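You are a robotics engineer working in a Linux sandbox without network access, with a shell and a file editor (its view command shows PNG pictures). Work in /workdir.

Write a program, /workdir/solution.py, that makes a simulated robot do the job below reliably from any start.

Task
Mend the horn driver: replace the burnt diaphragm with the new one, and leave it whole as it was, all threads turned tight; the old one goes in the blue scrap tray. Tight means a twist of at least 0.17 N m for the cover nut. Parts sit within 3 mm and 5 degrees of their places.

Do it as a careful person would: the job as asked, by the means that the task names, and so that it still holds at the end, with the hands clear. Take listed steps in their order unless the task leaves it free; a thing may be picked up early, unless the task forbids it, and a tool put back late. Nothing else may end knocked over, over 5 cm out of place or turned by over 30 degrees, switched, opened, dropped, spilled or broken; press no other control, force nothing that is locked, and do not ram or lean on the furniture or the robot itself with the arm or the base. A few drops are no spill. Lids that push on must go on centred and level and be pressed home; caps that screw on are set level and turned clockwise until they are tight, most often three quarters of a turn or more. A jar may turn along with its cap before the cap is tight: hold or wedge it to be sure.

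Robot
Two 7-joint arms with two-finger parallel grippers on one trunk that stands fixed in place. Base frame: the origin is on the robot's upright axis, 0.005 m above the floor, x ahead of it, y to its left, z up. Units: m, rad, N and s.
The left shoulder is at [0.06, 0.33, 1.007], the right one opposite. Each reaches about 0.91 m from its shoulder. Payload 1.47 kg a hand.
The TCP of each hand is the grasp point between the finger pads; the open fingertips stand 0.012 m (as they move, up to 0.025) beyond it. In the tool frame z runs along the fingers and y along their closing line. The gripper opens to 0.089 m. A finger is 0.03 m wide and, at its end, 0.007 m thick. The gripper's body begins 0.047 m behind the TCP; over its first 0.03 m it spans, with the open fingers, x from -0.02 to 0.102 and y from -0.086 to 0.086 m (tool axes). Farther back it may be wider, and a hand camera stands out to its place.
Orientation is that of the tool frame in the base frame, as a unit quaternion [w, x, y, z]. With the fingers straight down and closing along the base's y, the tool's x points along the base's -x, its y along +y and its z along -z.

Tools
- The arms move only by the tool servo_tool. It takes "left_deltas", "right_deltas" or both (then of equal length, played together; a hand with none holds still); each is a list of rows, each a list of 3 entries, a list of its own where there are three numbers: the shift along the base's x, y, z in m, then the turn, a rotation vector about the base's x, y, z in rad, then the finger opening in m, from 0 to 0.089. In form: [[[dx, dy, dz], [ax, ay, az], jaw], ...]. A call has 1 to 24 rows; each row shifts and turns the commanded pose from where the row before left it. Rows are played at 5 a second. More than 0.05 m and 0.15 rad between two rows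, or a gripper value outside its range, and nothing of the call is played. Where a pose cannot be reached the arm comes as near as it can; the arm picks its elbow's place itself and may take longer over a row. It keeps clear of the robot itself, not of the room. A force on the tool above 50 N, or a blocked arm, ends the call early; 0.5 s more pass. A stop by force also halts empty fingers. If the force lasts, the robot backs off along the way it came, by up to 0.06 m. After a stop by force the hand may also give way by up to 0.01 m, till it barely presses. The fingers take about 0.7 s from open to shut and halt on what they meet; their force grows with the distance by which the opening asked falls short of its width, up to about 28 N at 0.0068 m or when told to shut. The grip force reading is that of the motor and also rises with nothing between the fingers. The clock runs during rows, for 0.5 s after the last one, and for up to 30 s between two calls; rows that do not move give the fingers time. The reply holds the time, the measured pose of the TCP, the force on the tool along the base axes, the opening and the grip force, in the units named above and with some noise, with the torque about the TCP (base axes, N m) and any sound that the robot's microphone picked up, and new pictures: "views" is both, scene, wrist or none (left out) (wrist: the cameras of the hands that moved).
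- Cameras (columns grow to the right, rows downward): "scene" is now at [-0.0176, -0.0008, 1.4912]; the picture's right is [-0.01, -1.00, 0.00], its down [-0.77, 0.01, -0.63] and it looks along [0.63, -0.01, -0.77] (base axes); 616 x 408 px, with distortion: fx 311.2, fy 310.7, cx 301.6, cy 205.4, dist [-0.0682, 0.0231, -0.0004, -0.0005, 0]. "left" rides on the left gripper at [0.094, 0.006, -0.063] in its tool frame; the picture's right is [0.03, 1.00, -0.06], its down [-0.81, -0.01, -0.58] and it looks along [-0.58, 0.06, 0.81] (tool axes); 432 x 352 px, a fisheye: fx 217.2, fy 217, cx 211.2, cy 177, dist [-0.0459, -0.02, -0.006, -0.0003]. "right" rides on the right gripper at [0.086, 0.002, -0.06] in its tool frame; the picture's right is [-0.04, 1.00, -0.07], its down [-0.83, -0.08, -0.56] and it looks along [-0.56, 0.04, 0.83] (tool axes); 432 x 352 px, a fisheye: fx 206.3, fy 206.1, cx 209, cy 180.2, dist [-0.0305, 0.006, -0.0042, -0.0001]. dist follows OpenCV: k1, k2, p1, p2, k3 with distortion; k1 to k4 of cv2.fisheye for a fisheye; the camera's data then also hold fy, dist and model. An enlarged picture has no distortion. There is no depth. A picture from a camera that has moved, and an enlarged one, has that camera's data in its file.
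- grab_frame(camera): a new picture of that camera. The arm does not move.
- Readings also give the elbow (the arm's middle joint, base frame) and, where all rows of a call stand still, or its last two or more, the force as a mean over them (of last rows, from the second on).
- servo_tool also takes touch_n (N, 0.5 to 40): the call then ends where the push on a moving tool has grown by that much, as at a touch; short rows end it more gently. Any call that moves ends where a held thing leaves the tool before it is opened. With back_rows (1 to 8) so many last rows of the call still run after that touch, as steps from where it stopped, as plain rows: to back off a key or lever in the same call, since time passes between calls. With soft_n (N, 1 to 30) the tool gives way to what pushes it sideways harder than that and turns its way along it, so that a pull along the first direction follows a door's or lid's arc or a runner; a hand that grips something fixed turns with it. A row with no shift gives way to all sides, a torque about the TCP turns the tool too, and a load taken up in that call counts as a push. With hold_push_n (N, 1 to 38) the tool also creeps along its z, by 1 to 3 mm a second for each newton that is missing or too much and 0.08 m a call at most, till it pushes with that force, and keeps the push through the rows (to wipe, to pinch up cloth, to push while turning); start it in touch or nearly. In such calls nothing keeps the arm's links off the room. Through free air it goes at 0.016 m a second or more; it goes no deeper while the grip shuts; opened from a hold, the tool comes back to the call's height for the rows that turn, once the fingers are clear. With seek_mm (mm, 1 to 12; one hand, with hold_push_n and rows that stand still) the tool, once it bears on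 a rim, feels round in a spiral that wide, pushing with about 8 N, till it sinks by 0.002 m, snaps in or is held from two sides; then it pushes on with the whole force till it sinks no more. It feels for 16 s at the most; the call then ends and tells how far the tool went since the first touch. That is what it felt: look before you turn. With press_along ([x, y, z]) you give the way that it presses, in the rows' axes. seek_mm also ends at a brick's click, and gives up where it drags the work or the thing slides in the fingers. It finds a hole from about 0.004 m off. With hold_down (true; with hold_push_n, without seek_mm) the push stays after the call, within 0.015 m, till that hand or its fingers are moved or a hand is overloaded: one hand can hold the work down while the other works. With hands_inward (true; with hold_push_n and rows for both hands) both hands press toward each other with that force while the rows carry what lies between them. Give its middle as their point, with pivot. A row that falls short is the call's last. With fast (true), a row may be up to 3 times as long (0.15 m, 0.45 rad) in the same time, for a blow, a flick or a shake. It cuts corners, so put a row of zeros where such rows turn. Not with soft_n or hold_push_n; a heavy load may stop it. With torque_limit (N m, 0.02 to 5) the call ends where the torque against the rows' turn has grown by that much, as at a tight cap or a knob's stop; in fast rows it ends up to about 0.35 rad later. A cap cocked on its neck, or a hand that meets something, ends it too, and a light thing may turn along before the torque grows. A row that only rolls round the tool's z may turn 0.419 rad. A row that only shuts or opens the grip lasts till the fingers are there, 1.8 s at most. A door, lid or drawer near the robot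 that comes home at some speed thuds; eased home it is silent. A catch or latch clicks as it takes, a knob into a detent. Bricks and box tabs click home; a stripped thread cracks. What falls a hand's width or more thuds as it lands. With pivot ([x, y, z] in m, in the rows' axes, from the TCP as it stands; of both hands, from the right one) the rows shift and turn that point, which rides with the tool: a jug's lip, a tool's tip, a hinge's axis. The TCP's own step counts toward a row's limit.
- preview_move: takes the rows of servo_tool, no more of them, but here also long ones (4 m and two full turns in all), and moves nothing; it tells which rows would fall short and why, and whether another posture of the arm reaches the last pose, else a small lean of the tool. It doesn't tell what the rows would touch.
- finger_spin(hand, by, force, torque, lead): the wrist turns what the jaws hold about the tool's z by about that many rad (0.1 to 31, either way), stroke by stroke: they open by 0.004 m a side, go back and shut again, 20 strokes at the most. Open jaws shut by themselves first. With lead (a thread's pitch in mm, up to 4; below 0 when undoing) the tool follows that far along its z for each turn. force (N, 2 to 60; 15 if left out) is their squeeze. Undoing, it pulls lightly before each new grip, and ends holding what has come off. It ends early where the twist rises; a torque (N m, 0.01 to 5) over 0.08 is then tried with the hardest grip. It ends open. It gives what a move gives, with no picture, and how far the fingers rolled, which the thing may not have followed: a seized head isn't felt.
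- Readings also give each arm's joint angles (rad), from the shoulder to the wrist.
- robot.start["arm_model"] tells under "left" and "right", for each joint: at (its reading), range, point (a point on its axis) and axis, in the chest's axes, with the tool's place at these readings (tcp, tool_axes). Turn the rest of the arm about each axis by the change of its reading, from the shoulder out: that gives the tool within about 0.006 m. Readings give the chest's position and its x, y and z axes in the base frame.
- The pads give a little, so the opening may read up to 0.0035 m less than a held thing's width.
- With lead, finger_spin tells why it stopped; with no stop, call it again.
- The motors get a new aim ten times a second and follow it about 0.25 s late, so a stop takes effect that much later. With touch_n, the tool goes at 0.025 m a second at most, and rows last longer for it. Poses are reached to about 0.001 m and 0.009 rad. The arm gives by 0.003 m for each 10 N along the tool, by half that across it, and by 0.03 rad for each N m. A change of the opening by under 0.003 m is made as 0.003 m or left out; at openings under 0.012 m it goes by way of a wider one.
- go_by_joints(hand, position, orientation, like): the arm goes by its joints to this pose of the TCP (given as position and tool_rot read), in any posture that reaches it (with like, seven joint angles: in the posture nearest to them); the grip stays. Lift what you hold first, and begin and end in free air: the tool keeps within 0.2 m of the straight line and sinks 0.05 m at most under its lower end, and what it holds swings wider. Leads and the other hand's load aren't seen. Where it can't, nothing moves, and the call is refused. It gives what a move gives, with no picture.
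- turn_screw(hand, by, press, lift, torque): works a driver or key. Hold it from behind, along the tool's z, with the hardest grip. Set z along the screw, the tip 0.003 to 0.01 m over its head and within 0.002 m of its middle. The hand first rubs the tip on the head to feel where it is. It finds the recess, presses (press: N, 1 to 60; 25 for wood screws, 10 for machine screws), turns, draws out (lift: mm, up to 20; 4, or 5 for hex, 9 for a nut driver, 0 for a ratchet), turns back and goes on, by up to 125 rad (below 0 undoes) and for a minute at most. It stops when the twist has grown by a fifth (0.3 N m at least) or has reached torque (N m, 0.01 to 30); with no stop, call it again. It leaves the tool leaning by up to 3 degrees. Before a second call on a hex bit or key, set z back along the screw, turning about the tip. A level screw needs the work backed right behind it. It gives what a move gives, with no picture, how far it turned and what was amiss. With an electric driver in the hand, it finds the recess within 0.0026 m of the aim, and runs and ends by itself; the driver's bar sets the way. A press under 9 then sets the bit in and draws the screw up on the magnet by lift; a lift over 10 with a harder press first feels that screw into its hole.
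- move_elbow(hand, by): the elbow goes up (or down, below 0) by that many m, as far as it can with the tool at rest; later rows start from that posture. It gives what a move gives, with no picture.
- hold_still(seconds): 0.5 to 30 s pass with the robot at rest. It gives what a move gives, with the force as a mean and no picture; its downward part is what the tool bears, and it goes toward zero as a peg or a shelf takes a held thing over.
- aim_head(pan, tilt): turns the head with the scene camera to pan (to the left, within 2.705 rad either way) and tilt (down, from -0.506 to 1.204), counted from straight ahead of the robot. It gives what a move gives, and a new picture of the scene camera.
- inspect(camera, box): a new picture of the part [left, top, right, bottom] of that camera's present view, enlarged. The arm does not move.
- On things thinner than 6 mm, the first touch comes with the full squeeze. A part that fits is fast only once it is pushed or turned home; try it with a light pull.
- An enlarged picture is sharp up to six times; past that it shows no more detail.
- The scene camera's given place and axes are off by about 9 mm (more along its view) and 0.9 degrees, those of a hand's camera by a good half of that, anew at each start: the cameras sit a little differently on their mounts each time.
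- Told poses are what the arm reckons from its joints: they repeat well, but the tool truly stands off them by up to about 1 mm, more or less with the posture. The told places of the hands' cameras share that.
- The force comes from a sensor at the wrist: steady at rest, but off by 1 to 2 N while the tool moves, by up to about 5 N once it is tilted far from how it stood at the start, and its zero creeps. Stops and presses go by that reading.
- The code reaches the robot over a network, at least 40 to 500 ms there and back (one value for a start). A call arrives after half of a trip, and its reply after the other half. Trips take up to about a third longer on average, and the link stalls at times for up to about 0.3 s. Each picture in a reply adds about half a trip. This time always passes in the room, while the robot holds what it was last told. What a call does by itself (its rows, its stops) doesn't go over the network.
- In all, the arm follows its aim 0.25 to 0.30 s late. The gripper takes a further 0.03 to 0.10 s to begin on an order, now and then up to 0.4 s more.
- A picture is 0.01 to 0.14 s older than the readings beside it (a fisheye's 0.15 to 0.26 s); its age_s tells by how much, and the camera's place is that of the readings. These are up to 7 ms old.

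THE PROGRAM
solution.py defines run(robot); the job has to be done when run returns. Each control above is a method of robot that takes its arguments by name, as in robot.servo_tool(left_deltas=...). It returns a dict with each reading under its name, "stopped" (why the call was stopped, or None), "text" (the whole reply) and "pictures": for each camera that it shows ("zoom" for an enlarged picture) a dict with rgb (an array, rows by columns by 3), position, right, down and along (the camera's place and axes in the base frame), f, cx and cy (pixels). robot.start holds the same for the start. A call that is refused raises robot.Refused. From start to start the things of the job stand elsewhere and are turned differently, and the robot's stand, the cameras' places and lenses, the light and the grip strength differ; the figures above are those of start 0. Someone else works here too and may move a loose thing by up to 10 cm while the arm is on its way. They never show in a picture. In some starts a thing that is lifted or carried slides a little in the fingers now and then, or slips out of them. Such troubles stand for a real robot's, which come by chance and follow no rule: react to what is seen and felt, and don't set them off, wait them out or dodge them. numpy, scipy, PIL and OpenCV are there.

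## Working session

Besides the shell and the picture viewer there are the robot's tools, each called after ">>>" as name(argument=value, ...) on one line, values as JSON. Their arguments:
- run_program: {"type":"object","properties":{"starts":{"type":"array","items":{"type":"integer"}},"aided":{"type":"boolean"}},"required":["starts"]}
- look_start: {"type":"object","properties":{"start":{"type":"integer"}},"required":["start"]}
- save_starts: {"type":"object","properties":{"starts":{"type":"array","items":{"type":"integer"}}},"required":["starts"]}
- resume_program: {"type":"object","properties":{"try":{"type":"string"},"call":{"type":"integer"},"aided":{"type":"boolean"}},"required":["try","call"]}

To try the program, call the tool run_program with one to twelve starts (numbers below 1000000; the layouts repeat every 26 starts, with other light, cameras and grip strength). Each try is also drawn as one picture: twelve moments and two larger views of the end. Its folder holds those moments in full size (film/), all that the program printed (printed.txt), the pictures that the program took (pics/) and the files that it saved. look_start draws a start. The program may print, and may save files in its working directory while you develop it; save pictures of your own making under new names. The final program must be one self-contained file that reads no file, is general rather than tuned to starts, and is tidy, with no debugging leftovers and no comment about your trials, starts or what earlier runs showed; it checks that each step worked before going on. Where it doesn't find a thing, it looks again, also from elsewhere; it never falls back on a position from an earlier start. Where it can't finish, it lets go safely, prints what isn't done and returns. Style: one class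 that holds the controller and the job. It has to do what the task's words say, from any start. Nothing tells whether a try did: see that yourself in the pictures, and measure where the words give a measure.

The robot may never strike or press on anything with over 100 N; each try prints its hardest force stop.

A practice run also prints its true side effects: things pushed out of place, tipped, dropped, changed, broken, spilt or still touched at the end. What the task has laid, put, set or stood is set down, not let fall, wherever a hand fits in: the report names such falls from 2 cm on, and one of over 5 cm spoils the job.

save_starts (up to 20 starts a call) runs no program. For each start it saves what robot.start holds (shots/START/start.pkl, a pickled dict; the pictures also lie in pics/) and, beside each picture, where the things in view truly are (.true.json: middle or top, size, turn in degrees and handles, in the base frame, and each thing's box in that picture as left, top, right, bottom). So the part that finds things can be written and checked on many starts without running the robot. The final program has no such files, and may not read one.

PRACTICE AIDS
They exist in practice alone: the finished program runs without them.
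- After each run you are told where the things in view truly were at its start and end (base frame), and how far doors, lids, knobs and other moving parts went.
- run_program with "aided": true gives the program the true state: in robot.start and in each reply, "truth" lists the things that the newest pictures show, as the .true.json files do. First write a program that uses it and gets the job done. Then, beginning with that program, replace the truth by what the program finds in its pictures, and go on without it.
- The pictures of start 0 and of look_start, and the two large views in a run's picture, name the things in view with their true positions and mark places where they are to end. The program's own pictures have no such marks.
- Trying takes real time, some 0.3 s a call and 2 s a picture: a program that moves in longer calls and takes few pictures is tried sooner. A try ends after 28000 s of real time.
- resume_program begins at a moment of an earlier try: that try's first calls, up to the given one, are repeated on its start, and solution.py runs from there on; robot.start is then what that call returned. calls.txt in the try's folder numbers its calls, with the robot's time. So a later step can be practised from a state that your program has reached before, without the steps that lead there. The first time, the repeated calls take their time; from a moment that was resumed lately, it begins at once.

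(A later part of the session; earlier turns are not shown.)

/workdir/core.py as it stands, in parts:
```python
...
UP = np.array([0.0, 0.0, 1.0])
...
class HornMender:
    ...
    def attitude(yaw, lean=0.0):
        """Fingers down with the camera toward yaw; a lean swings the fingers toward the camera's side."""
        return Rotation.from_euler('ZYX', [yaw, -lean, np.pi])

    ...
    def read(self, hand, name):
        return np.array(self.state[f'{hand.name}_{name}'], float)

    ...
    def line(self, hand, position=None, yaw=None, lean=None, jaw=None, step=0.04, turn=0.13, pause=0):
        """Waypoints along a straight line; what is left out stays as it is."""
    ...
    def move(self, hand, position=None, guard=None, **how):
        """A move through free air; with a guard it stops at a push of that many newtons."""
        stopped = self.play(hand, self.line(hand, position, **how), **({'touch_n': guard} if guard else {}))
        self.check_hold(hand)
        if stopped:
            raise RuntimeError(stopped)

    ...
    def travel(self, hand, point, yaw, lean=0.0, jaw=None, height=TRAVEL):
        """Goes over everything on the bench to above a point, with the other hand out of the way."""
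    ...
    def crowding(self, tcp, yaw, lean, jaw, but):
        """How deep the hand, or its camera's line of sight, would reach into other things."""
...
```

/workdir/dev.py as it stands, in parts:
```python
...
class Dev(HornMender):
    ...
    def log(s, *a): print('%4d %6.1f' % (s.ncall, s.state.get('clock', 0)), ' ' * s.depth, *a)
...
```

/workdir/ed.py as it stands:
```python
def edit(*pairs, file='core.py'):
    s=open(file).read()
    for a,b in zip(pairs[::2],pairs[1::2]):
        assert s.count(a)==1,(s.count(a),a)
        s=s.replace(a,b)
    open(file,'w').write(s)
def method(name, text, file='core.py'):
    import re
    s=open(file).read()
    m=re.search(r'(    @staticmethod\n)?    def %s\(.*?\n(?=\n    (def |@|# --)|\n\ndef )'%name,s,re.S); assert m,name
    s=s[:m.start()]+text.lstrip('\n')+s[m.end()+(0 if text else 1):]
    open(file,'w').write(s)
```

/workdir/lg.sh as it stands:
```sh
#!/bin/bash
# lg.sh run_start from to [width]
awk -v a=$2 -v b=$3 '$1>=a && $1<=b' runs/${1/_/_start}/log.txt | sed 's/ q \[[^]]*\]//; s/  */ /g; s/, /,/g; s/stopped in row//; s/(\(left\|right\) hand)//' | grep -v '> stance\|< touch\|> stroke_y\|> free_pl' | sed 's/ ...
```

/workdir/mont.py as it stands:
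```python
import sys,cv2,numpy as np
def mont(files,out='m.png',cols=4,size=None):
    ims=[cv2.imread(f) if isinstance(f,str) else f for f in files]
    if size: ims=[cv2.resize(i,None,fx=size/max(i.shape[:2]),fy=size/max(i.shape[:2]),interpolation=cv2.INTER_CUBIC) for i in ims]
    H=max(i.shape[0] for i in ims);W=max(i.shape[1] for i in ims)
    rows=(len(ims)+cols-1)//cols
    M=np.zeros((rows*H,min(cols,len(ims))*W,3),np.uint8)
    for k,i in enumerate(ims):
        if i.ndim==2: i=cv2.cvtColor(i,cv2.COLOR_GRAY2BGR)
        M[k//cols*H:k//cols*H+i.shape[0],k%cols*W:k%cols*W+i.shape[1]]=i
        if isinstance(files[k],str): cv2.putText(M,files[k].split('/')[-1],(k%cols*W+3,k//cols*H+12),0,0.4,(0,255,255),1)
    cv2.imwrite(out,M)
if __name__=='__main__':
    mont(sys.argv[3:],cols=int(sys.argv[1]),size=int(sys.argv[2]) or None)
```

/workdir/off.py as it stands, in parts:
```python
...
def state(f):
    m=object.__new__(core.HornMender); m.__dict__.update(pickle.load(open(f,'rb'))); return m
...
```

```bash
cd /workdir; ./lg.sh 030_33 6 14 125 | grep -E "stance| \. " | tail -9; cat > t5.py <<'EOF'
from off import *
import re
m=state('runs/030_start33/s0000.pkl'); h=m.main; h.holding=m.nuts[0]
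S=[eval(x) for x in re.findall(r'< stance (.*)',open('runs/030_start33/log.txt').read())]
h.position=np.array([0.5612,0.094,0.805]); h.yaw,h.lean=S[2][1:]; h.rotation=m.attitude(h.yaw,h.lean)
sky=m.skyline
def sk(P,but=None):
    v=sky(P,but); i=np.argmax(v-P[:,2]); print(i,P[i],(v-P[:,2])[i].round(3)); return v
m.skyline=sk
for p in m.line(h,np.array([0.635,0.045,0.81]),*S[3][1:],step=0.015): m.crowding(p[:3]-0.008*core.UP,*p[3:5],0.025,None)
EOF
python3 t5.py
```

```text
 7 585.7 . l 20 {} [0.5612,0.0944,0.8922] F [-0.4,-0.7,0.5] w 0.0328 0.0 
 8 590.5 . l 5 {'touch_n': 6} [0.5611,0.094,0.801] F [-0.3,-0.6,0.7] w 0.0328 0.1 
 9 591.8 . l 3 {} [0.5611,0.094,0.801] F [-0.3,-0.5,0.7] w 0.0328 0.1 
 10 594.5 . l 10 {'touch_n': 6} [0.5612,0.0942,0.7802] F [-0.4,-0.6,0.8] w 0.0328 0.2 
 11 596.2 . l 3 {} [0.5612,0.0943,0.7802] F [-0.5,-0.8,0.8] w 0.0211 26.7 
 12 598.1 . l 6 {'touch_n': 14} [0.5615,0.0948,0.805] F [-0.3,-0.8,0.4] w 0.0211 26.6 
 12 598.1 < stance ((0.10896223168336869),(-1.3681610953441083),(-0.35))
 13 599.4 . l 3 {} [0.561,0.0939,0.8918] F [-0.1,-0.8,0.3] w 0.0211 26.2 
 14 602.9 . l 14 {} [0.6323,0.0385,0.892] F [0.0,0.1,-0.7] w 0.0211 26.5 
42 [0.6099 0.1645 0.8227] -0.005
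33 [0.6125 0.1675 0.8124] 0.006
24 [0.6144 0.1731 0.8052] 0.013
24 [0.6251 0.1664 0.8119] 0.017
24 [0.636  0.159  0.8184] -0.0
24 [0.6469 0.1506 0.8246] -0.007
24 [0.6579 0.1415 0.8306] -0.013
24 [0.6686 0.1315 0.8361] -0.018
24 [0.6792 0.1208 0.8412] -0.023
16 [0.6457 0.0478 0.7744] -0.023
16 [0.6508 0.0457 0.7737] -0.022
16 [0.6562 0.0437 0.7733] -0.021
```

```bash
cd /workdir; cat > p21.py <<'EOF'
from ed import *
method('carry','''
    def carry(self, hand, goal, yaw, lean):
        """Takes a held part to above a place; a nut from the bench goes no higher than the way needs."""
        if hand.holding.threaded and hand.position[2] < self.bench + 0.07:
            path = self.line(hand, goal + 0.025 * UP, yaw, lean, step=0.015)
            for lift in np.outer([0.005, 0.025, 0.045], UP):
                if not any(self.crowding(point[:3] + lift - 0.008 * UP, *point[3:5], 0.025, None) for point in path):
                    self.move(hand, hand.position + lift, guard=8)
                    self.move(hand, path[-1][:3] + lift, yaw=yaw, lean=lean, guard=8)
                    return
        self.travel(hand, goal, yaw, lean)
''')
EOF
python3 p21.py; cat core.py dev.py > solution.py; echo "RESUME=('027_start34/s0414.pkl','tighten nut 2','s.follow_readings(s.main); s.main.lean = 0.0; s.main.jaw = 0.01; s.nuts[1].lost = True')" >> solution.py
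```

```text
(no output)
```

>>> resume_program(try="027_start34", call=425, aided=true)

```text
start 34: the program ran to its end; ended at 1866 s after 287 calls; force stops 0; side effects: none; picture: runs/031_start34/film.png
truly, at the start (base frame, m): horn driver magnet middle [0.694, 0.128, 0.8], turned -36.0 degrees; new diaphragm middle [0.621, -0.083, 0.768], turned -44.0 degrees; throat cover middle [0.694, 0.128, 0.834], turned -36.0 degrees; cover nut middle [0.724, 0.171, 0.836], turned 66.0 degrees; cover nut middle [0.642, 0.134, 0.836], turned -36.0 degrees; cover nut middle [0.716, 0.081, 0.836], turned 57.0 degrees; blue scrap tray top [0.74, -0.114, 0.765], turned -89.0 degrees; blue scrap tray middle [0.74, -0.114, 0.772], turned -89.0 degrees
truly, at the end (base frame, m): horn driver magnet middle [0.695, 0.128, 0.8], turned -34.0 degrees; new diaphragm middle [0.694, 0.128, 0.813], turned -62.0 degrees; throat cover middle [0.694, 0.129, 0.834], turned -34.0 degrees; cover nut middle [0.724, 0.172, 0.836], turned 93.0 degrees; cover nut middle [0.642, 0.132, 0.836], turned 133.0 degrees; cover nut middle [0.718, 0.081, 0.836], turned -69.0 degrees; burnt diaphragm middle [0.74, -0.114, 0.772], turned 109.0 degrees; blue scrap tray top [0.74, -0.114, 0.765], turned -89.0 degrees
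truly, parts that move: supply volts knob turns from -135 (shut) to 135 (open) degrees: -135 at the start, -135 to -135 on the way, -135 at the end; supply power switch turns from -11 (shut) to 11 (open) degrees: -11 at the start, -11 to -11 on the way, -11 at the end; test fan turns from 0 (shut) to 360 (open) degrees: -0 at the start, -0 to -0 on the way, -0 at the end; red iron switch turns from -11 (shut) to 11 (open) degrees: -11 at the start, -11 to -11 on the way, -11 at the end
The horn driver is mended.
```

```bash
cd /workdir; ./lg.sh 031_34 0 160 125 | grep -E -A1 "fit#.*examine|free_p|SETB|NOTE|> pick" | grep -v "^--\|< examine\|> pick" | sed 's/\(\.[0-9]\{3\}\)[0-9]\{6,\}/\1/g'; ./lg.sh 031_34 230 290 125 | grep -E "slide|fit#.*check_dr"
```

```text
 6 1046.5 fit#2 examine nut 2 (0,1,2,4,5) [ 0.637 0.2277 0.7779 0.9881 3.1007 -0.1756] score 0.57 err [ 1. -0.3 16.9] tilt 18
 6 1046.5 < stance ((0.110),(-1.103),(1.0))
 12 1073.3 < free_place [0.68 0.255 0.7609]
 12 1073.3 < stance ((0.123),(1.514),(-0.35))
 26 1117.9 fit#4 examine nut 2 (0,1,2,4,5) [ 0.6806 0.2568 0.7719 -1.6008 1.593 -0.0938] score 0.49 err [ 1.6 8.8 14.9] tilt 
 26 1117.9 < stance ((0.059),(-1.629),(0.2))
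 32 1145.0 < free_place [0.68 0.265 0.7609]
 32 1145.0 < stance ((0.304),(-1.106),(1.0))
 45 1181.2 fit#6 examine nut 2 (0,1,2,4,5) [0.6846 0.2579 0.7713 5.2032 1.413 0.7259] score 0.56 err [-2.4 6.9 14.3] tilt 90
 45 1181.2 < stance ((0.057),(-1.096),(0.2))
 51 1207.2 < free_place [0.685 0.265 0.7609]
 51 1207.2 < stance ((0.300),(-1.096),(1.0))
 64 1243.0 fit#8 examine nut 2 (0,1,2,4,5) [0.6886 0.2592 0.7711 5.1983 1.4015 0.7419] score 0.55 err [-2.4 7.2 14.1] tilt 90
 64 1243.0 < stance ((0.057),(-1.083),(0.2))
 70 1269.2 < free_place [0.69 0.265 0.7609]
 70 1269.2 < stance ((0.300),(-1.083),(1.0))
 85 1308.0 fit#10 examine nut 2 (0,1,2,4,5) [0.6942 0.2592 0.7714 5.1983 1.3964 0.7884] score 0.57 err [-2.8 7.2 14.4] tilt 9
 85 1308.0 < stance ((0.058),(-1.056),(0.2))
 91 1333.9 < free_place [0.695 0.265 0.7609]
 91 1333.9 < stance ((0.302),(-0.795),(1.0))
 104 1369.4 fit#12 examine nut 2 (0,1,2,4,5) [0.7006 0.2596 0.7713 5.4601 1.1093 1.1116] score 0.51 err [-5.4 5.6 14.3] tilt 
 104 1369.4 < stance ((0.058),(-0.784),(0.25))
 110 1394.8 < free_place [0.7 0.265 0.7609]
 110 1394.8 < stance ((0.300),(-0.784),(1.0))
 123 1429.5 fit#14 examine nut 2 (0,1,2,4,5) [0.7051 0.2602 0.7712 5.4574 1.1019 1.1207] score 0.54 err [-4.9 5.2 14.2] tilt 
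 123 1429.5 < stance ((0.066),(-1.300),(0.2))
 129 1455.5 < free_place [0.705 0.265 0.7609]
 129 1455.5 < stance ((0.304),(-0.515),(1.0))
 142 1494.8 fit#16 examine nut 2 (0,1,2,4,5) [ 0.7056 0.2657 0.7674 5.9361 -0.3359 0.8836] score 0.66 err [-5.4 -2.3 12.4] ti
 142 1494.8 < stance ((0.034),(0.101),(0.1))
 148 1518.9 < free_place [0.705 0.265 0.7609]
 148 1518.9 < stance ((0.286),(-0.160),(0.95))
 263 1823.5 > slide_driver [0.6941 0.1286 0.7609 0.9722 0. 0. ]
 266 1827.2 fit#29 check_driver magnet (0,1,3) [0.6855 0.1308 0.7609 1.0006 0. 0. ] score 0.79 err [-0.5 -0.2 -0.1] tilt 0
 282 1857.6 fit#31 check_driver magnet (0,1,3) [0.6941 0.1286 0.7609 0.9999 0. 0. ] score 0.84 err [-0.9 0.6 -0.1] tilt 0
```

```bash
cd /workdir && wc -l core.py && sed -n 1,460p core.py
```

```text
1353 core.py
"""Mends a horn driver: opens it, scraps the burnt diaphragm, fits the new one and closes it.

Every part is described by a few upright tubes. Their outlines are fitted to the edges in the
pictures, which gives a pose: [x, y, z of the foot, yaw, tilt about x, tilt about y].
A step that finds something amiss raises RuntimeError and is tried again from a safe state.
"""
from functools import partial
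from types import SimpleNamespace

import cv2
import numpy as np
from scipy import ndimage
from scipy.optimize import least_squares
from scipy.spatial.transform import Rotation

UP = np.array([0.0, 0.0, 1.0])

# Shapes at nominal size, as tubes: x, y, bottom, top, outer radius, inner radius.
STUDS = [(0.0517 * np.cos(a), 0.0517 * np.sin(a)) for a in np.radians([0, 120, 240])]
PLATE_TOP, RING_SEAT, POST_TOP, NUT_SEAT, STUD_TOP = 0.044, 0.053, 0.0598, 0.0658, 0.077
MAGNET = ([(0, 0, 0.0342, PLATE_TOP, 0.0627, 0)]
          + [(x, y, PLATE_TOP, POST_TOP, 0.0075, 0) for x, y in STUDS]
          + [(x, y, POST_TOP, STUD_TOP - 0.0008, 0.0028, 0) for x, y in STUDS])
COVER = ([(0, 0, 0, 0.006, 0.063, 0), (0, 0, 0.006, 0.025, 0.0165, 0), (0, 0, 0.025, 0.025, 0, 0.0103)]
         + [(x, y, 0.006, 0.006, 0, 0.0035) for x, y in STUDS])
NUT = [(0, 0, 0.0047, 0.016, 0.0102, 0), (0, 0, 0, 0.0047, 0.0063, 0), (0, 0, 0, 0.016, 0, 0.0031)]
RING = [(0, 0, 0.0009, 0.0065, 0.0258, 0.0185)]
DIAPHRAGM = [(0, 0, 0.0009, 0.0086, 0.0255, 0), (0, 0, 0.0086, 0.0104, 0.0176, 0)]
TRAY_FLOOR, TRAY_RIM, TRAY_WALL = 0.004, 0.022, 0.004

# How a fallen part can lie: tilt about x, tilt about y, rise of its middle.
LEVEL = [(0, 0, 0)]
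TOPPLED = [(np.pi, 0, -0.005)] + [(tilt * np.cos(a), tilt * np.sin(a), 0)
                                  for tilt in (0.94, np.pi / 2) for a in np.radians(np.arange(0, 360, 12))]
SLANTED = [(x / 10, y / 10, 0) for x in range(-6, 7) for y in range(-6, 7) if np.hypot(x, y) < 6.5]

# Colours, from the logarithms of red / green, blue / green and brightness against the bench.
COLOURS = {
    'brass': lambda red, blue, light: (blue < -0.36) & (red > -0.12) & (red < 0.4),
    'brass or glare': lambda red, blue, light: (blue < -0.17) & (red > -0.12) & (red < 0.4) | (light > 0.05),
    'orange': lambda red, blue, light: (red > 0.25) & (blue < -0.25 * red),
    'blue': lambda red, blue, light: blue - red > 0.1,
    'deep blue': lambda red, blue, light: (blue - red > 0.5) & (blue > 0.28),
    'cream': lambda red, blue, light: (np.hypot(red, blue) < 0.22) & (light > -0.9),
    'dark': lambda red, blue, light: (light < -0.5) & (blue - red < 0.12) & (red < 0.35),
}

USUAL_BENCH = 0.76      # only aims the first looks; the height is then measured
TRAVEL = 0.14           # height of the TCP over the bench between places
REST = np.array([0.36, 0.57, 1.08])
REST_JOINTS = [-0.64, -0.32, 0.0, 2.04, 0.0, 1.42, 0.9]
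ROLL = 2.5              # the hand's turn to either side of pointing its camera away from the shoulder
LEANS = np.arange(-7, 21) / 20      # within these the hand's body stays clear of the bench
WRIST_BACK, WRIST_ASIDE, ARM_LENGTH = 0.247, 0.076, 0.636
FINGERTIP = ([0, 0.021, 0.033, 0.052, 0.07, 0.089], [0.0244, 0.0253, 0.0246, 0.0225, 0.0188, 0.0123])
FINGER_SIDE = 0.015
LEAD = 0.001 / (2 * np.pi)
TIGHT, TIGHT_AIM = 0.20, 0.26


class HornMender:
    """The controller of both arms, its eyes, and the job."""

    def __init__(self, robot):
        self.robot = robot
        self.state = dict(robot.start)
        self.hands = [self.new_hand('left', 1), self.new_hand('right', -1)]
        self.main = self.hands[0]
        self.head = SimpleNamespace(name='scene', pan=None, lens=None, fix=np.zeros(6), white=None)
        self.bench, self.scale = USUAL_BENCH, 1.0
        self.map = self.tray = self.home = None
        self.driver = self.new_part('driver', MAGNET)
        self.cover = self.new_part('cover', COVER, 'blue', 0.028, 0.033, 0.0095, (0, 0, POST_TOP))
        self.ring = self.new_part('spacer ring', RING, 'cream', 0.022, 0.052, 0.0018, (0, 0, RING_SEAT))
        self.old = self.new_part('burnt diaphragm', DIAPHRAGM, 'dark', 0.022, 0.052, 0.0018, (0, 0, PLATE_TOP))
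        self.new = self.new_part('new diaphragm', DIAPHRAGM, 'orange', 0.022, 0.052, 0.0018, (0, 0, PLATE_TOP))
        self.nuts = [self.new_part(f'nut {i + 1}', NUT, 'brass or glare', 0.007, 0.021, 0.003, (x, y, NUT_SEAT))
                     for i, (x, y) in enumerate(STUDS)]
        self.parts = [*self.nuts, self.cover, self.ring, self.old, self.new]
        for part in self.parts:
            part.mounted = part is not self.new

    def new_hand(self, name, side):
        hand = SimpleNamespace(name=name, side=side, shoulder=np.array([0.06, 0.33 * side, 1.007]),
                               jaw=0.089, holding=None, resting=True, calibrated=False,
                               lens=self.state['pictures'][name], fix=np.zeros(6), white=None)
        self.follow_readings(hand)
        hand.lens_pose = hand.position, hand.rotation
        return hand

    @staticmethod
    def new_part(name, tubes, colour=None, face=0.0, width=0.0, grip=0.0, seat=(0, 0, 0)):
        """face: a radius that shows the colour; grip: the fingertips' height over the foot."""
        gripped = min(tubes, key=lambda tube: abs(2 * tube[4] - width))
        return SimpleNamespace(name=name, tubes=np.array(tubes), colour=colour, face=face, width=width, grip=grip,
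                               waist=np.mean(gripped[2:4]), seat=np.array(seat), threaded=tubes is NUT,
                               pose=None, mounted=False, proud=0.0, lost=False,
                               offset=0.024 * UP, hold=Rotation.from_rotvec([np.pi, 0, 0]), grip_yaw=0.0)

    # ------------------------------------------------------------------ geometry

    @staticmethod
    def wrap(angle, period=2 * np.pi):
        return (angle + period / 2) % period - period / 2

    @staticmethod
    def attitude(yaw, lean=0.0):
        """Fingers down with the camera toward yaw; a lean swings the fingers toward the camera's side."""
        return Rotation.from_euler('ZYX', [yaw, -lean, np.pi])

    @staticmethod
    def frame(pose):
        return Rotation.from_rotvec(pose[..., [4, 5, 5]] * [1, 1, 0]) * Rotation.from_rotvec(pose[..., 3:4] * UP)

    @staticmethod
    def pose_of(position, rotation):
        yaw = 2 * np.arctan2(*rotation.as_quat()[2:])
        return np.r_[position, yaw, (rotation * Rotation.from_rotvec(-yaw * UP)).as_rotvec()[:2]]

    @staticmethod
    def tilt(pose):
        return np.hypot(pose[4], pose[5])

    @staticmethod
    def along(yaw):
        return np.array([np.cos(yaw), np.sin(yaw), 0.0])

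    @staticmethod
    def circle(radius, count):
        angles = np.linspace(0, 2 * np.pi, count, endpoint=False)
        return radius * np.c_[np.cos(angles), np.sin(angles), np.zeros(count)]

    @staticmethod
    def around(pose, reach, step, rises=(0,), turns=(0,)):
        """A grid of poses about the given one."""
        line = np.arange(-reach, reach + step / 2, step)
        return pose + np.stack(np.meshgrid(line, line, rises, turns, 0, 0), -1).reshape(-1, 6)

    @staticmethod
    def bearing(hand, point):
        return np.arctan2(point[1] - hand.shoulder[1], point[0] - hand.shoulder[0])

    def height(self, part):
        return part.tubes[:, 3].max() * self.scale

    def radius(self, part):
        return part.tubes[0, 4] * self.scale

    def middle(self, part, poses):
        """The middle of the tube by which a part is gripped."""
        return poses[..., :3] + self.frame(poses).apply(part.waist * self.scale * UP)

    def lowest(self, part, pose):
        tubes, tilt = part.tubes * self.scale, self.tilt(pose)
        return pose[2] + np.min(tubes[:, 2:4] * np.cos(tilt) - tubes[:, 4:5] * abs(np.sin(tilt)))

    def tipped(self, part, poses, postures):
        """Every pose in every posture, tipped about the part's middle."""
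        groups = []
        for *tilt, rise in postures:
            groups.append(poses + np.r_[0, 0, 0, 0, tilt])
            groups[-1][:, :3] += self.middle(part, poses) - self.middle(part, groups[-1]) + rise * UP
        return np.vstack(groups)

    def seat_pose(self, part):
        return self.driver.pose + np.r_[self.frame(self.driver.pose).apply(part.seat * self.scale), 0, 0, 0]

    def set_driver(self, pose):
        self.driver.pose = pose
        for part in self.parts:
            if part.mounted:
                part.pose = self.seat_pose(part)
                part.pose[2] += part.proud

    def assembly(self):
        """The tubes of the driver with all that is mounted on it."""
        return np.vstack([self.driver.tubes] + [part.tubes + np.r_[part.seat, part.seat[2], 0, 0]
                                                for part in self.parts if part.mounted])

    def standing(self, but=None):
        """The things whose places are known and that are in no hand."""
        skip = [but] + [hand.holding for hand in self.hands]
        return [thing for thing in [self.driver] + self.parts
                if thing.pose is not None and not thing.lost and all(thing is not other for other in skip)]

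    def outside_tray(self, points):
        """How far points lie outside the tray's outline (below zero: inside)."""
        local = (points[..., :3] - self.tray.pose[:3]) @ self.frame(self.tray.pose).as_matrix()
        return (np.abs(local[..., :2]) - self.tray.size / 2).max(-1)

    # ------------------------------------------------------------------ moving

    def call(self, tool, **arguments):
        reply = getattr(self.robot, tool)(**arguments)
        self.state.update(reply)
        return reply

    def read(self, hand, name):
        return np.array(self.state[f'{hand.name}_{name}'], float)

    def measured(self, hand):
        return self.read(hand, 'position'), Rotation.from_quat(np.roll(self.read(hand, 'tool_rot'), -1))

    def heading(self, hand):
        """The yaw and lean of the commanded pose."""
        x, bearing = hand.rotation.apply([1, 0, 0]), self.bearing(hand, hand.position)
        return bearing + self.wrap(np.arctan2(x[1], x[0]) - bearing), np.arcsin(x[2])

    def follow_readings(self, hand):
        hand.position, hand.rotation = self.measured(hand)
        hand.yaw, hand.lean = self.heading(hand)

    def play(self, hand, path, **options):
        """Runs through waypoints [x, y, z, yaw, lean, jaw]; returns why it stopped early, or None."""
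        for first in range(0, len(path), 24):
            origin, rows = hand.position, []
            for *position, hand.yaw, hand.lean, hand.jaw in path[first:first + 24]:
                shift = np.round(position - hand.position, 4)
                turn = np.round((self.attitude(hand.yaw, hand.lean) * hand.rotation.inv()).as_rotvec(), 3)
                hand.position, hand.rotation = hand.position + shift, Rotation.from_rotvec(turn) * hand.rotation
                rows.append([shift.tolist(), turn.tolist(), float(hand.jaw)])
            stopped = self.call('servo_tool', **{f'{hand.name}_deltas': rows}, **options)['stopped']
            way = hand.position - origin
            if stopped and "row's line" in stopped and way.any():
                hand.position = origin + way * (way @ (self.read(hand, 'position') - origin)) / (way @ way)
            elif stopped:
                self.follow_readings(hand)
            if stopped:
                return stopped
        return None

    def line(self, hand, position=None, yaw=None, lean=None, jaw=None, step=0.04, turn=0.13, pause=0):
        """Waypoints along a straight line; what is left out stays as it is."""
        start = np.r_[hand.position, self.heading(hand), hand.jaw if jaw is None else jaw]
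        goal = np.r_[hand.position if position is None else position, hand.yaw if yaw is None else yaw,
                     hand.lean if lean is None else lean, start[5]]
        way = goal - start
        count = int(np.ceil(max(np.linalg.norm(way[:3]) / step, np.linalg.norm(way[3:5]) / turn, 1)))
        return [start + way * k / count for k in range(1, count + 1)] + [goal] * pause

    def move(self, hand, position=None, guard=None, **how):
        """A move through free air; with a guard it stops at a push of that many newtons."""
        stopped = self.play(hand, self.line(hand, position, **how), **({'touch_n': guard} if guard else {}))
        self.check_hold(hand)
        if stopped:
            raise RuntimeError(stopped)

    def settle(self, hand, position):
        """A short move that is corrected till the readings agree with it."""
        for _ in range(5):
            self.move(hand, position, pause=2)
            error = self.read(hand, 'position') - position
            if np.linalg.norm(error[:2]) < 0.0006 and abs(error[2]) < 0.0008:
                return
            hand.position = hand.position + np.clip(0.7 * error, -0.003, 0.003)

    def touch_down(self, hand, level, force=3.0):
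        """Feels down to a little under a TCP level; returns how far over it the hand met something."""
        goal = np.r_[hand.position[:2], level - 0.005]
        step = max(0.001, (hand.position[2] - goal[2]) / 21)
        stopped = self.play(hand, self.line(hand, goal, step=step, pause=2), touch_n=force)
        self.check_hold(hand)
        if not stopped:
            raise RuntimeError('nothing was felt under the hand')
        return self.read(hand, 'position')[2] - level

    def overreach(self, hand, points, yaw=0.0, lean=0.0):
        """By how much the arm is too short for these places of the TCP."""
        axis = self.attitude(yaw, lean).apply(UP)
        wrist = points - WRIST_BACK * axis - hand.shoulder
        across = np.linalg.norm(np.cross(wrist, axis), axis=-1) - WRIST_ASIDE
        return np.hypot(across, wrist @ axis) - ARM_LENGTH

    def within_reach(self, hand, point, yaw, lean):
        """The nearest reachable place on the way from a point toward the shoulder."""
        places = point - np.arange(0, 0.4, 0.002)[:, None] * self.along(self.bearing(hand, point))
        return places[np.argmax(self.overreach(hand, places, yaw, lean) < 0.003)]

    def rise(self, hand):
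        if hand.position[2] < self.bench + TRAVEL - 0.005:
            self.move(hand, self.within_reach(hand, np.r_[hand.position[:2], self.bench + TRAVEL], hand.yaw, hand.lean))

    def travel(self, hand, point, yaw, lean=0.0, jaw=None, height=TRAVEL):
        """Goes over everything on the bench to above a point, with the other hand out of the way."""
        for other in self.hands:
            if other is not hand:
                self.rest(other)
        if hand.resting:
            bearing = self.bearing(hand, point)
            self.swing(hand, self.ready_point(hand, point), yaw,
                       [-hand.side * bearing, 0.25, 0.0, 1.6, 0.0, 1.3, hand.side * (yaw - bearing)])
            hand.resting = False
        self.rise(hand)
        goal = self.within_reach(hand, np.r_[point[:2], self.bench + height], yaw, lean)
        self.move(hand, goal, yaw=yaw, lean=lean, jaw=jaw, pause=2)

    def ready_point(self, hand, point):
        """A place in free air on the way to a point."""
        return hand.shoulder + 0.54 * self.along(self.bearing(hand, point))

    def swing(self, hand, position, yaw, joints):
        """Goes by the joints, into a posture that leaves the wrist room to roll both ways."""
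        self.call('go_by_joints', hand=hand.name, position=position.tolist(), like=[float(q) for q in joints],
                  orientation=np.roll(self.attitude(yaw).as_quat(), 1).tolist())
        self.follow_readings(hand)
        hand.lean = 0.0

    def rest(self, hand):
        if not hand.resting:
            self.rise(hand)
            self.move(hand, self.ready_point(hand, hand.position), lean=0.0)
            self.fold(hand)

    def fold(self, hand):
        self.swing(hand, REST * [1, hand.side, 1], hand.side * np.pi / 2, REST_JOINTS)
        hand.resting = True

    # ------------------------------------------------------------------ pictures

    @staticmethod
    def axes(picture):
        return np.array([picture['right'], picture['down'], picture['along']])

    def corrected(self, picture, fix):
        """The picture with its camera shifted and turned by a fix, given in the camera's axes."""
        right, down, along = Rotation.from_rotvec(fix[3:]).as_matrix() @ self.axes(picture)
        return {**picture, 'position': picture['position'] + fix[:3] @ self.axes(picture),
                'right': right, 'down': down, 'along': along}

    def project(self, picture, points):
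        local = (points - picture['position']) @ self.axes(picture).T
        off, k = np.hypot(local[..., 0], local[..., 1]) + 1e-12, picture.get('dist')
        if k is not None and picture.get('model') == 'fisheye':
            angle = np.arctan2(off, local[..., 2])
            bent = angle * np.polyval([*k[::-1], 1], angle ** 2)
        else:
            slope = off / np.maximum(local[..., 2], 1e-3)
            bent = slope if k is None else slope * np.polyval([k[1], k[0], 1], slope ** 2)
        focal = [picture['f'], picture.get('fy', picture['f'])]
        return local[..., :2] * (bent / off)[..., None] * focal + [picture['cx'], picture['cy']]

    @staticmethod
    def sample(image, pixels):
        """The channels of an image at (column, row) places, channel first; zero outside it."""
        places = [pixels[..., 1], pixels[..., 0]]
        return np.array([ndimage.map_coordinates(channel, places, order=1, output=np.float32)
                         for channel in np.atleast_3d(image).transpose(2, 0, 1)])

    @staticmethod
    def tints(rgb):
        red, green, blue = cv2.split(np.log(cv2.GaussianBlur(rgb.astype(np.float32), (0, 0), 1.0) + 8))
        return np.dstack([red - green, blue - green, green])

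    def develop(self, camera, picture):
        return {**self.corrected(picture, camera.fix), 'raw': picture,
                'tints': self.tints(picture['rgb']) - camera.white}

    def snap(self, camera):
        """A whole picture; the bench in a camera's first one sets its white."""
        picture = self.call('grab_frame', camera=camera.name)['pictures'][camera.name]
        if camera.white is None:
            points = self.bench_poses()[:, :3]
            points = points[(points - picture['position']) @ picture['along'] > 0.15]
            tints = self.sample(self.tints(picture['rgb']), self.project(picture, points)).T
            tints = tints[(np.abs(tints[:, :2]) < 0.3).all(1) & tints.any(1)]
            camera.white = np.median(tints[tints[:, 2] >= np.percentile(tints[:, 2], 80)], 0)
            camera.white[2] = min(camera.white[2], np.log(240))
        return self.develop(camera, picture)

    def enlarge(self, camera, box):
        reply = self.call('inspect', camera=camera.name, box=[int(edge) for edge in box])
        return self.develop(camera, reply['pictures']['zoom'])

    def zoom(self, camera, point, radius):
        """An enlarged picture of what lies within a radius of a point."""
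        lens = camera.lens
        if camera is not self.head:
            position, rotation = self.measured(camera)
            turn = rotation * camera.lens_pose[1].inv()
            lens = {**lens, 'position': position + turn.apply(lens['position'] - camera.lens_pose[0]),
                    **{axis: turn.apply(lens[axis]) for axis in ('right', 'down', 'along')}}
        lens = self.corrected(lens, camera.fix)
        rims = np.vstack([point + self.circle(radius, 24) + rise * UP for rise in (-0.004, 0.018)])
        local = (rims - lens['position']) @ self.axes(lens).T
        slopes = np.clip(local[:, :2] / np.maximum(local[:, 2:], 0.01), -0.85, 0.85)
        corners = np.array([[x, y, 1] for y in (slopes[:, 1].min(), slopes[:, 1].max())
                            for x in (slopes[:, 0].min(), slopes[:, 0].max())])
        u, v = self.project(lens, lens['position'] + corners @ self.axes(lens)).T
        size = np.array(lens['rgb'].shape[1::-1])
        low = np.clip([max(u[0], u[2]), max(v[0], v[1])], 0, size - 24)
        high = np.clip([min(u[1], u[3]), min(v[2], v[3])], low + 24, size)
        return self.enlarge(camera, [*low, *high])

    # ------------------------------------------------------------------ fitting shapes

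    def outline(self, tubes, pose, picture):
        """Points and tangents, in the shape's own axes, of the edges that the camera can see."""
        tubes = tubes * self.scale
        eye = self.frame(pose).inv().apply(picture['position'] - pose[:3])
        points, tangents = [], []
        for x, y, bottom, top, outer, inner in tubes:
            for radius in filter(None, (outer, inner)):
                rim = self.circle(radius, int(np.clip(4000 * radius, 20, 72)))
                for z in {bottom, top}:
                    points.append(rim + [x, y, z])
                    tangents.append(np.cross(UP, rim) / radius)
            away, heights = np.hypot(eye[0] - x, eye[1] - y), np.arange(bottom + 0.001, top - 0.001, 0.0015)
            if away > 2 * outer > 0:
                for angle in np.arctan2(eye[1] - y, eye[0] - x) + np.arccos(outer / away) * np.array([-1, 1]):
                    points.append([x, y, 0] + outer * self.along(angle) + heights[:, None] * UP)
                    tangents.append(np.tile(UP, (len(heights), 1)))
        points, tangents = np.vstack(points), np.vstack(tangents)
        rays, seen = eye - points, np.ones(len(points), bool)
        beyond = 3 * tubes[0, 4] / np.linalg.norm(eye)
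        for x, y, bottom, top, outer, inner in tubes:
            share = np.linspace(*np.clip(([[bottom], [top]] - points[:, 2]) / rays[:, 2], 0, beyond), 10)
            off = np.hypot(points[:, 0] + share * rays[:, 0] - x, points[:, 1] + share * rays[:, 1] - y)
            seen &= ~((share > 1e-6) & (off < outer - 1e-5) & (off > inner + 1e-5)).any(0)
        return points[seen], tangents[seen]

    def trace(self, picture, points, tangents):
        """Where edge points fall in a picture, and the edge's normals there."""
        pixels = self.project(picture, points)
        ahead = self.project(picture, points + 1e-4 * tangents) - pixels
        return pixels, ahead[..., ::-1] * [1, -1] / (np.linalg.norm(ahead, axis=-1, keepdims=True) + 1e-12)

    @staticmethod
    def gradients(picture, blur):
        image = cv2.GaussianBlur(np.sqrt(picture['rgb'].astype(np.float32) + 8), (0, 0), blur)
        return cv2.Sobel(image, -1, 1, 0) * blur / 8, cv2.Sobel(image, -1, 0, 1) * blur / 8

    def match(self, picture, tubes, poses, slack):
        """For each pose, how well (up to 1) the picture has edges along the outline, give or take a slack."""
        distance = np.linalg.norm(poses[:, :3].mean(0) - picture['position'])
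        blur = max(0.8, slack * picture['f'] / distance)
        gx, gy = self.gradients(picture, blur)
        field = np.dstack([(gx * gx - gy * gy).sum(2), (2 * gx * gy).sum(2)])
        field /= ndimage.maximum_filter((gx * gx + gy * gy).sum(2), 2 * int(blur) + 1)[..., None] + 0.008
        scores = np.zeros(len(poses))
        for angles in np.unique(poses[:, 3:], axis=0):
            group = np.flatnonzero((poses[:, 3:] == angles).all(1))
            for batch in np.array_split(group, len(group) // 1500 + 1):
                middle = poses[batch].mean(0)
                points, tangents = map(self.frame(middle).apply, self.outline(tubes, middle, picture))
                pixels, normals = self.trace(picture, points + poses[batch, None, :3], tangents)
                (straight, skew), nx, ny = self.sample(field, pixels), normals[..., 0], normals[..., 1]
                scores[batch] = (straight * (nx * nx - ny * ny) + 2 * skew * nx * ny).mean(1)
        return scores

    def nearest_edges(self, picture, tubes, pose, span):
        """Finds the edges beside an outline; returns a function that tells how far a pose misses them."""
        points, tangents = self.outline(tubes, pose, picture)
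        frame = self.frame(pose)
        pixels, normals = self.trace(picture, frame.apply(points) + pose[:3], frame.apply(tangents))
        width = max(2.5, span * picture['f'] / np.linalg.norm(pose[:3] - picture['position']))
        steps = np.linspace(-width, width, 41)
        places = pixels[:, None] + steps[:, None] * normals[:, None]
        gx, gy = (self.sample(gradient, places) for gradient in self.gradients(picture, 1.0))
        strength = np.linalg.norm(gx * normals[:, :1] + gy * normals[:, 1:], axis=0)
        peaks = strength[:, 1:-1] * (strength[:, 1:-1] >= np.maximum(strength[:, :-2], strength[:, 2:]))
```

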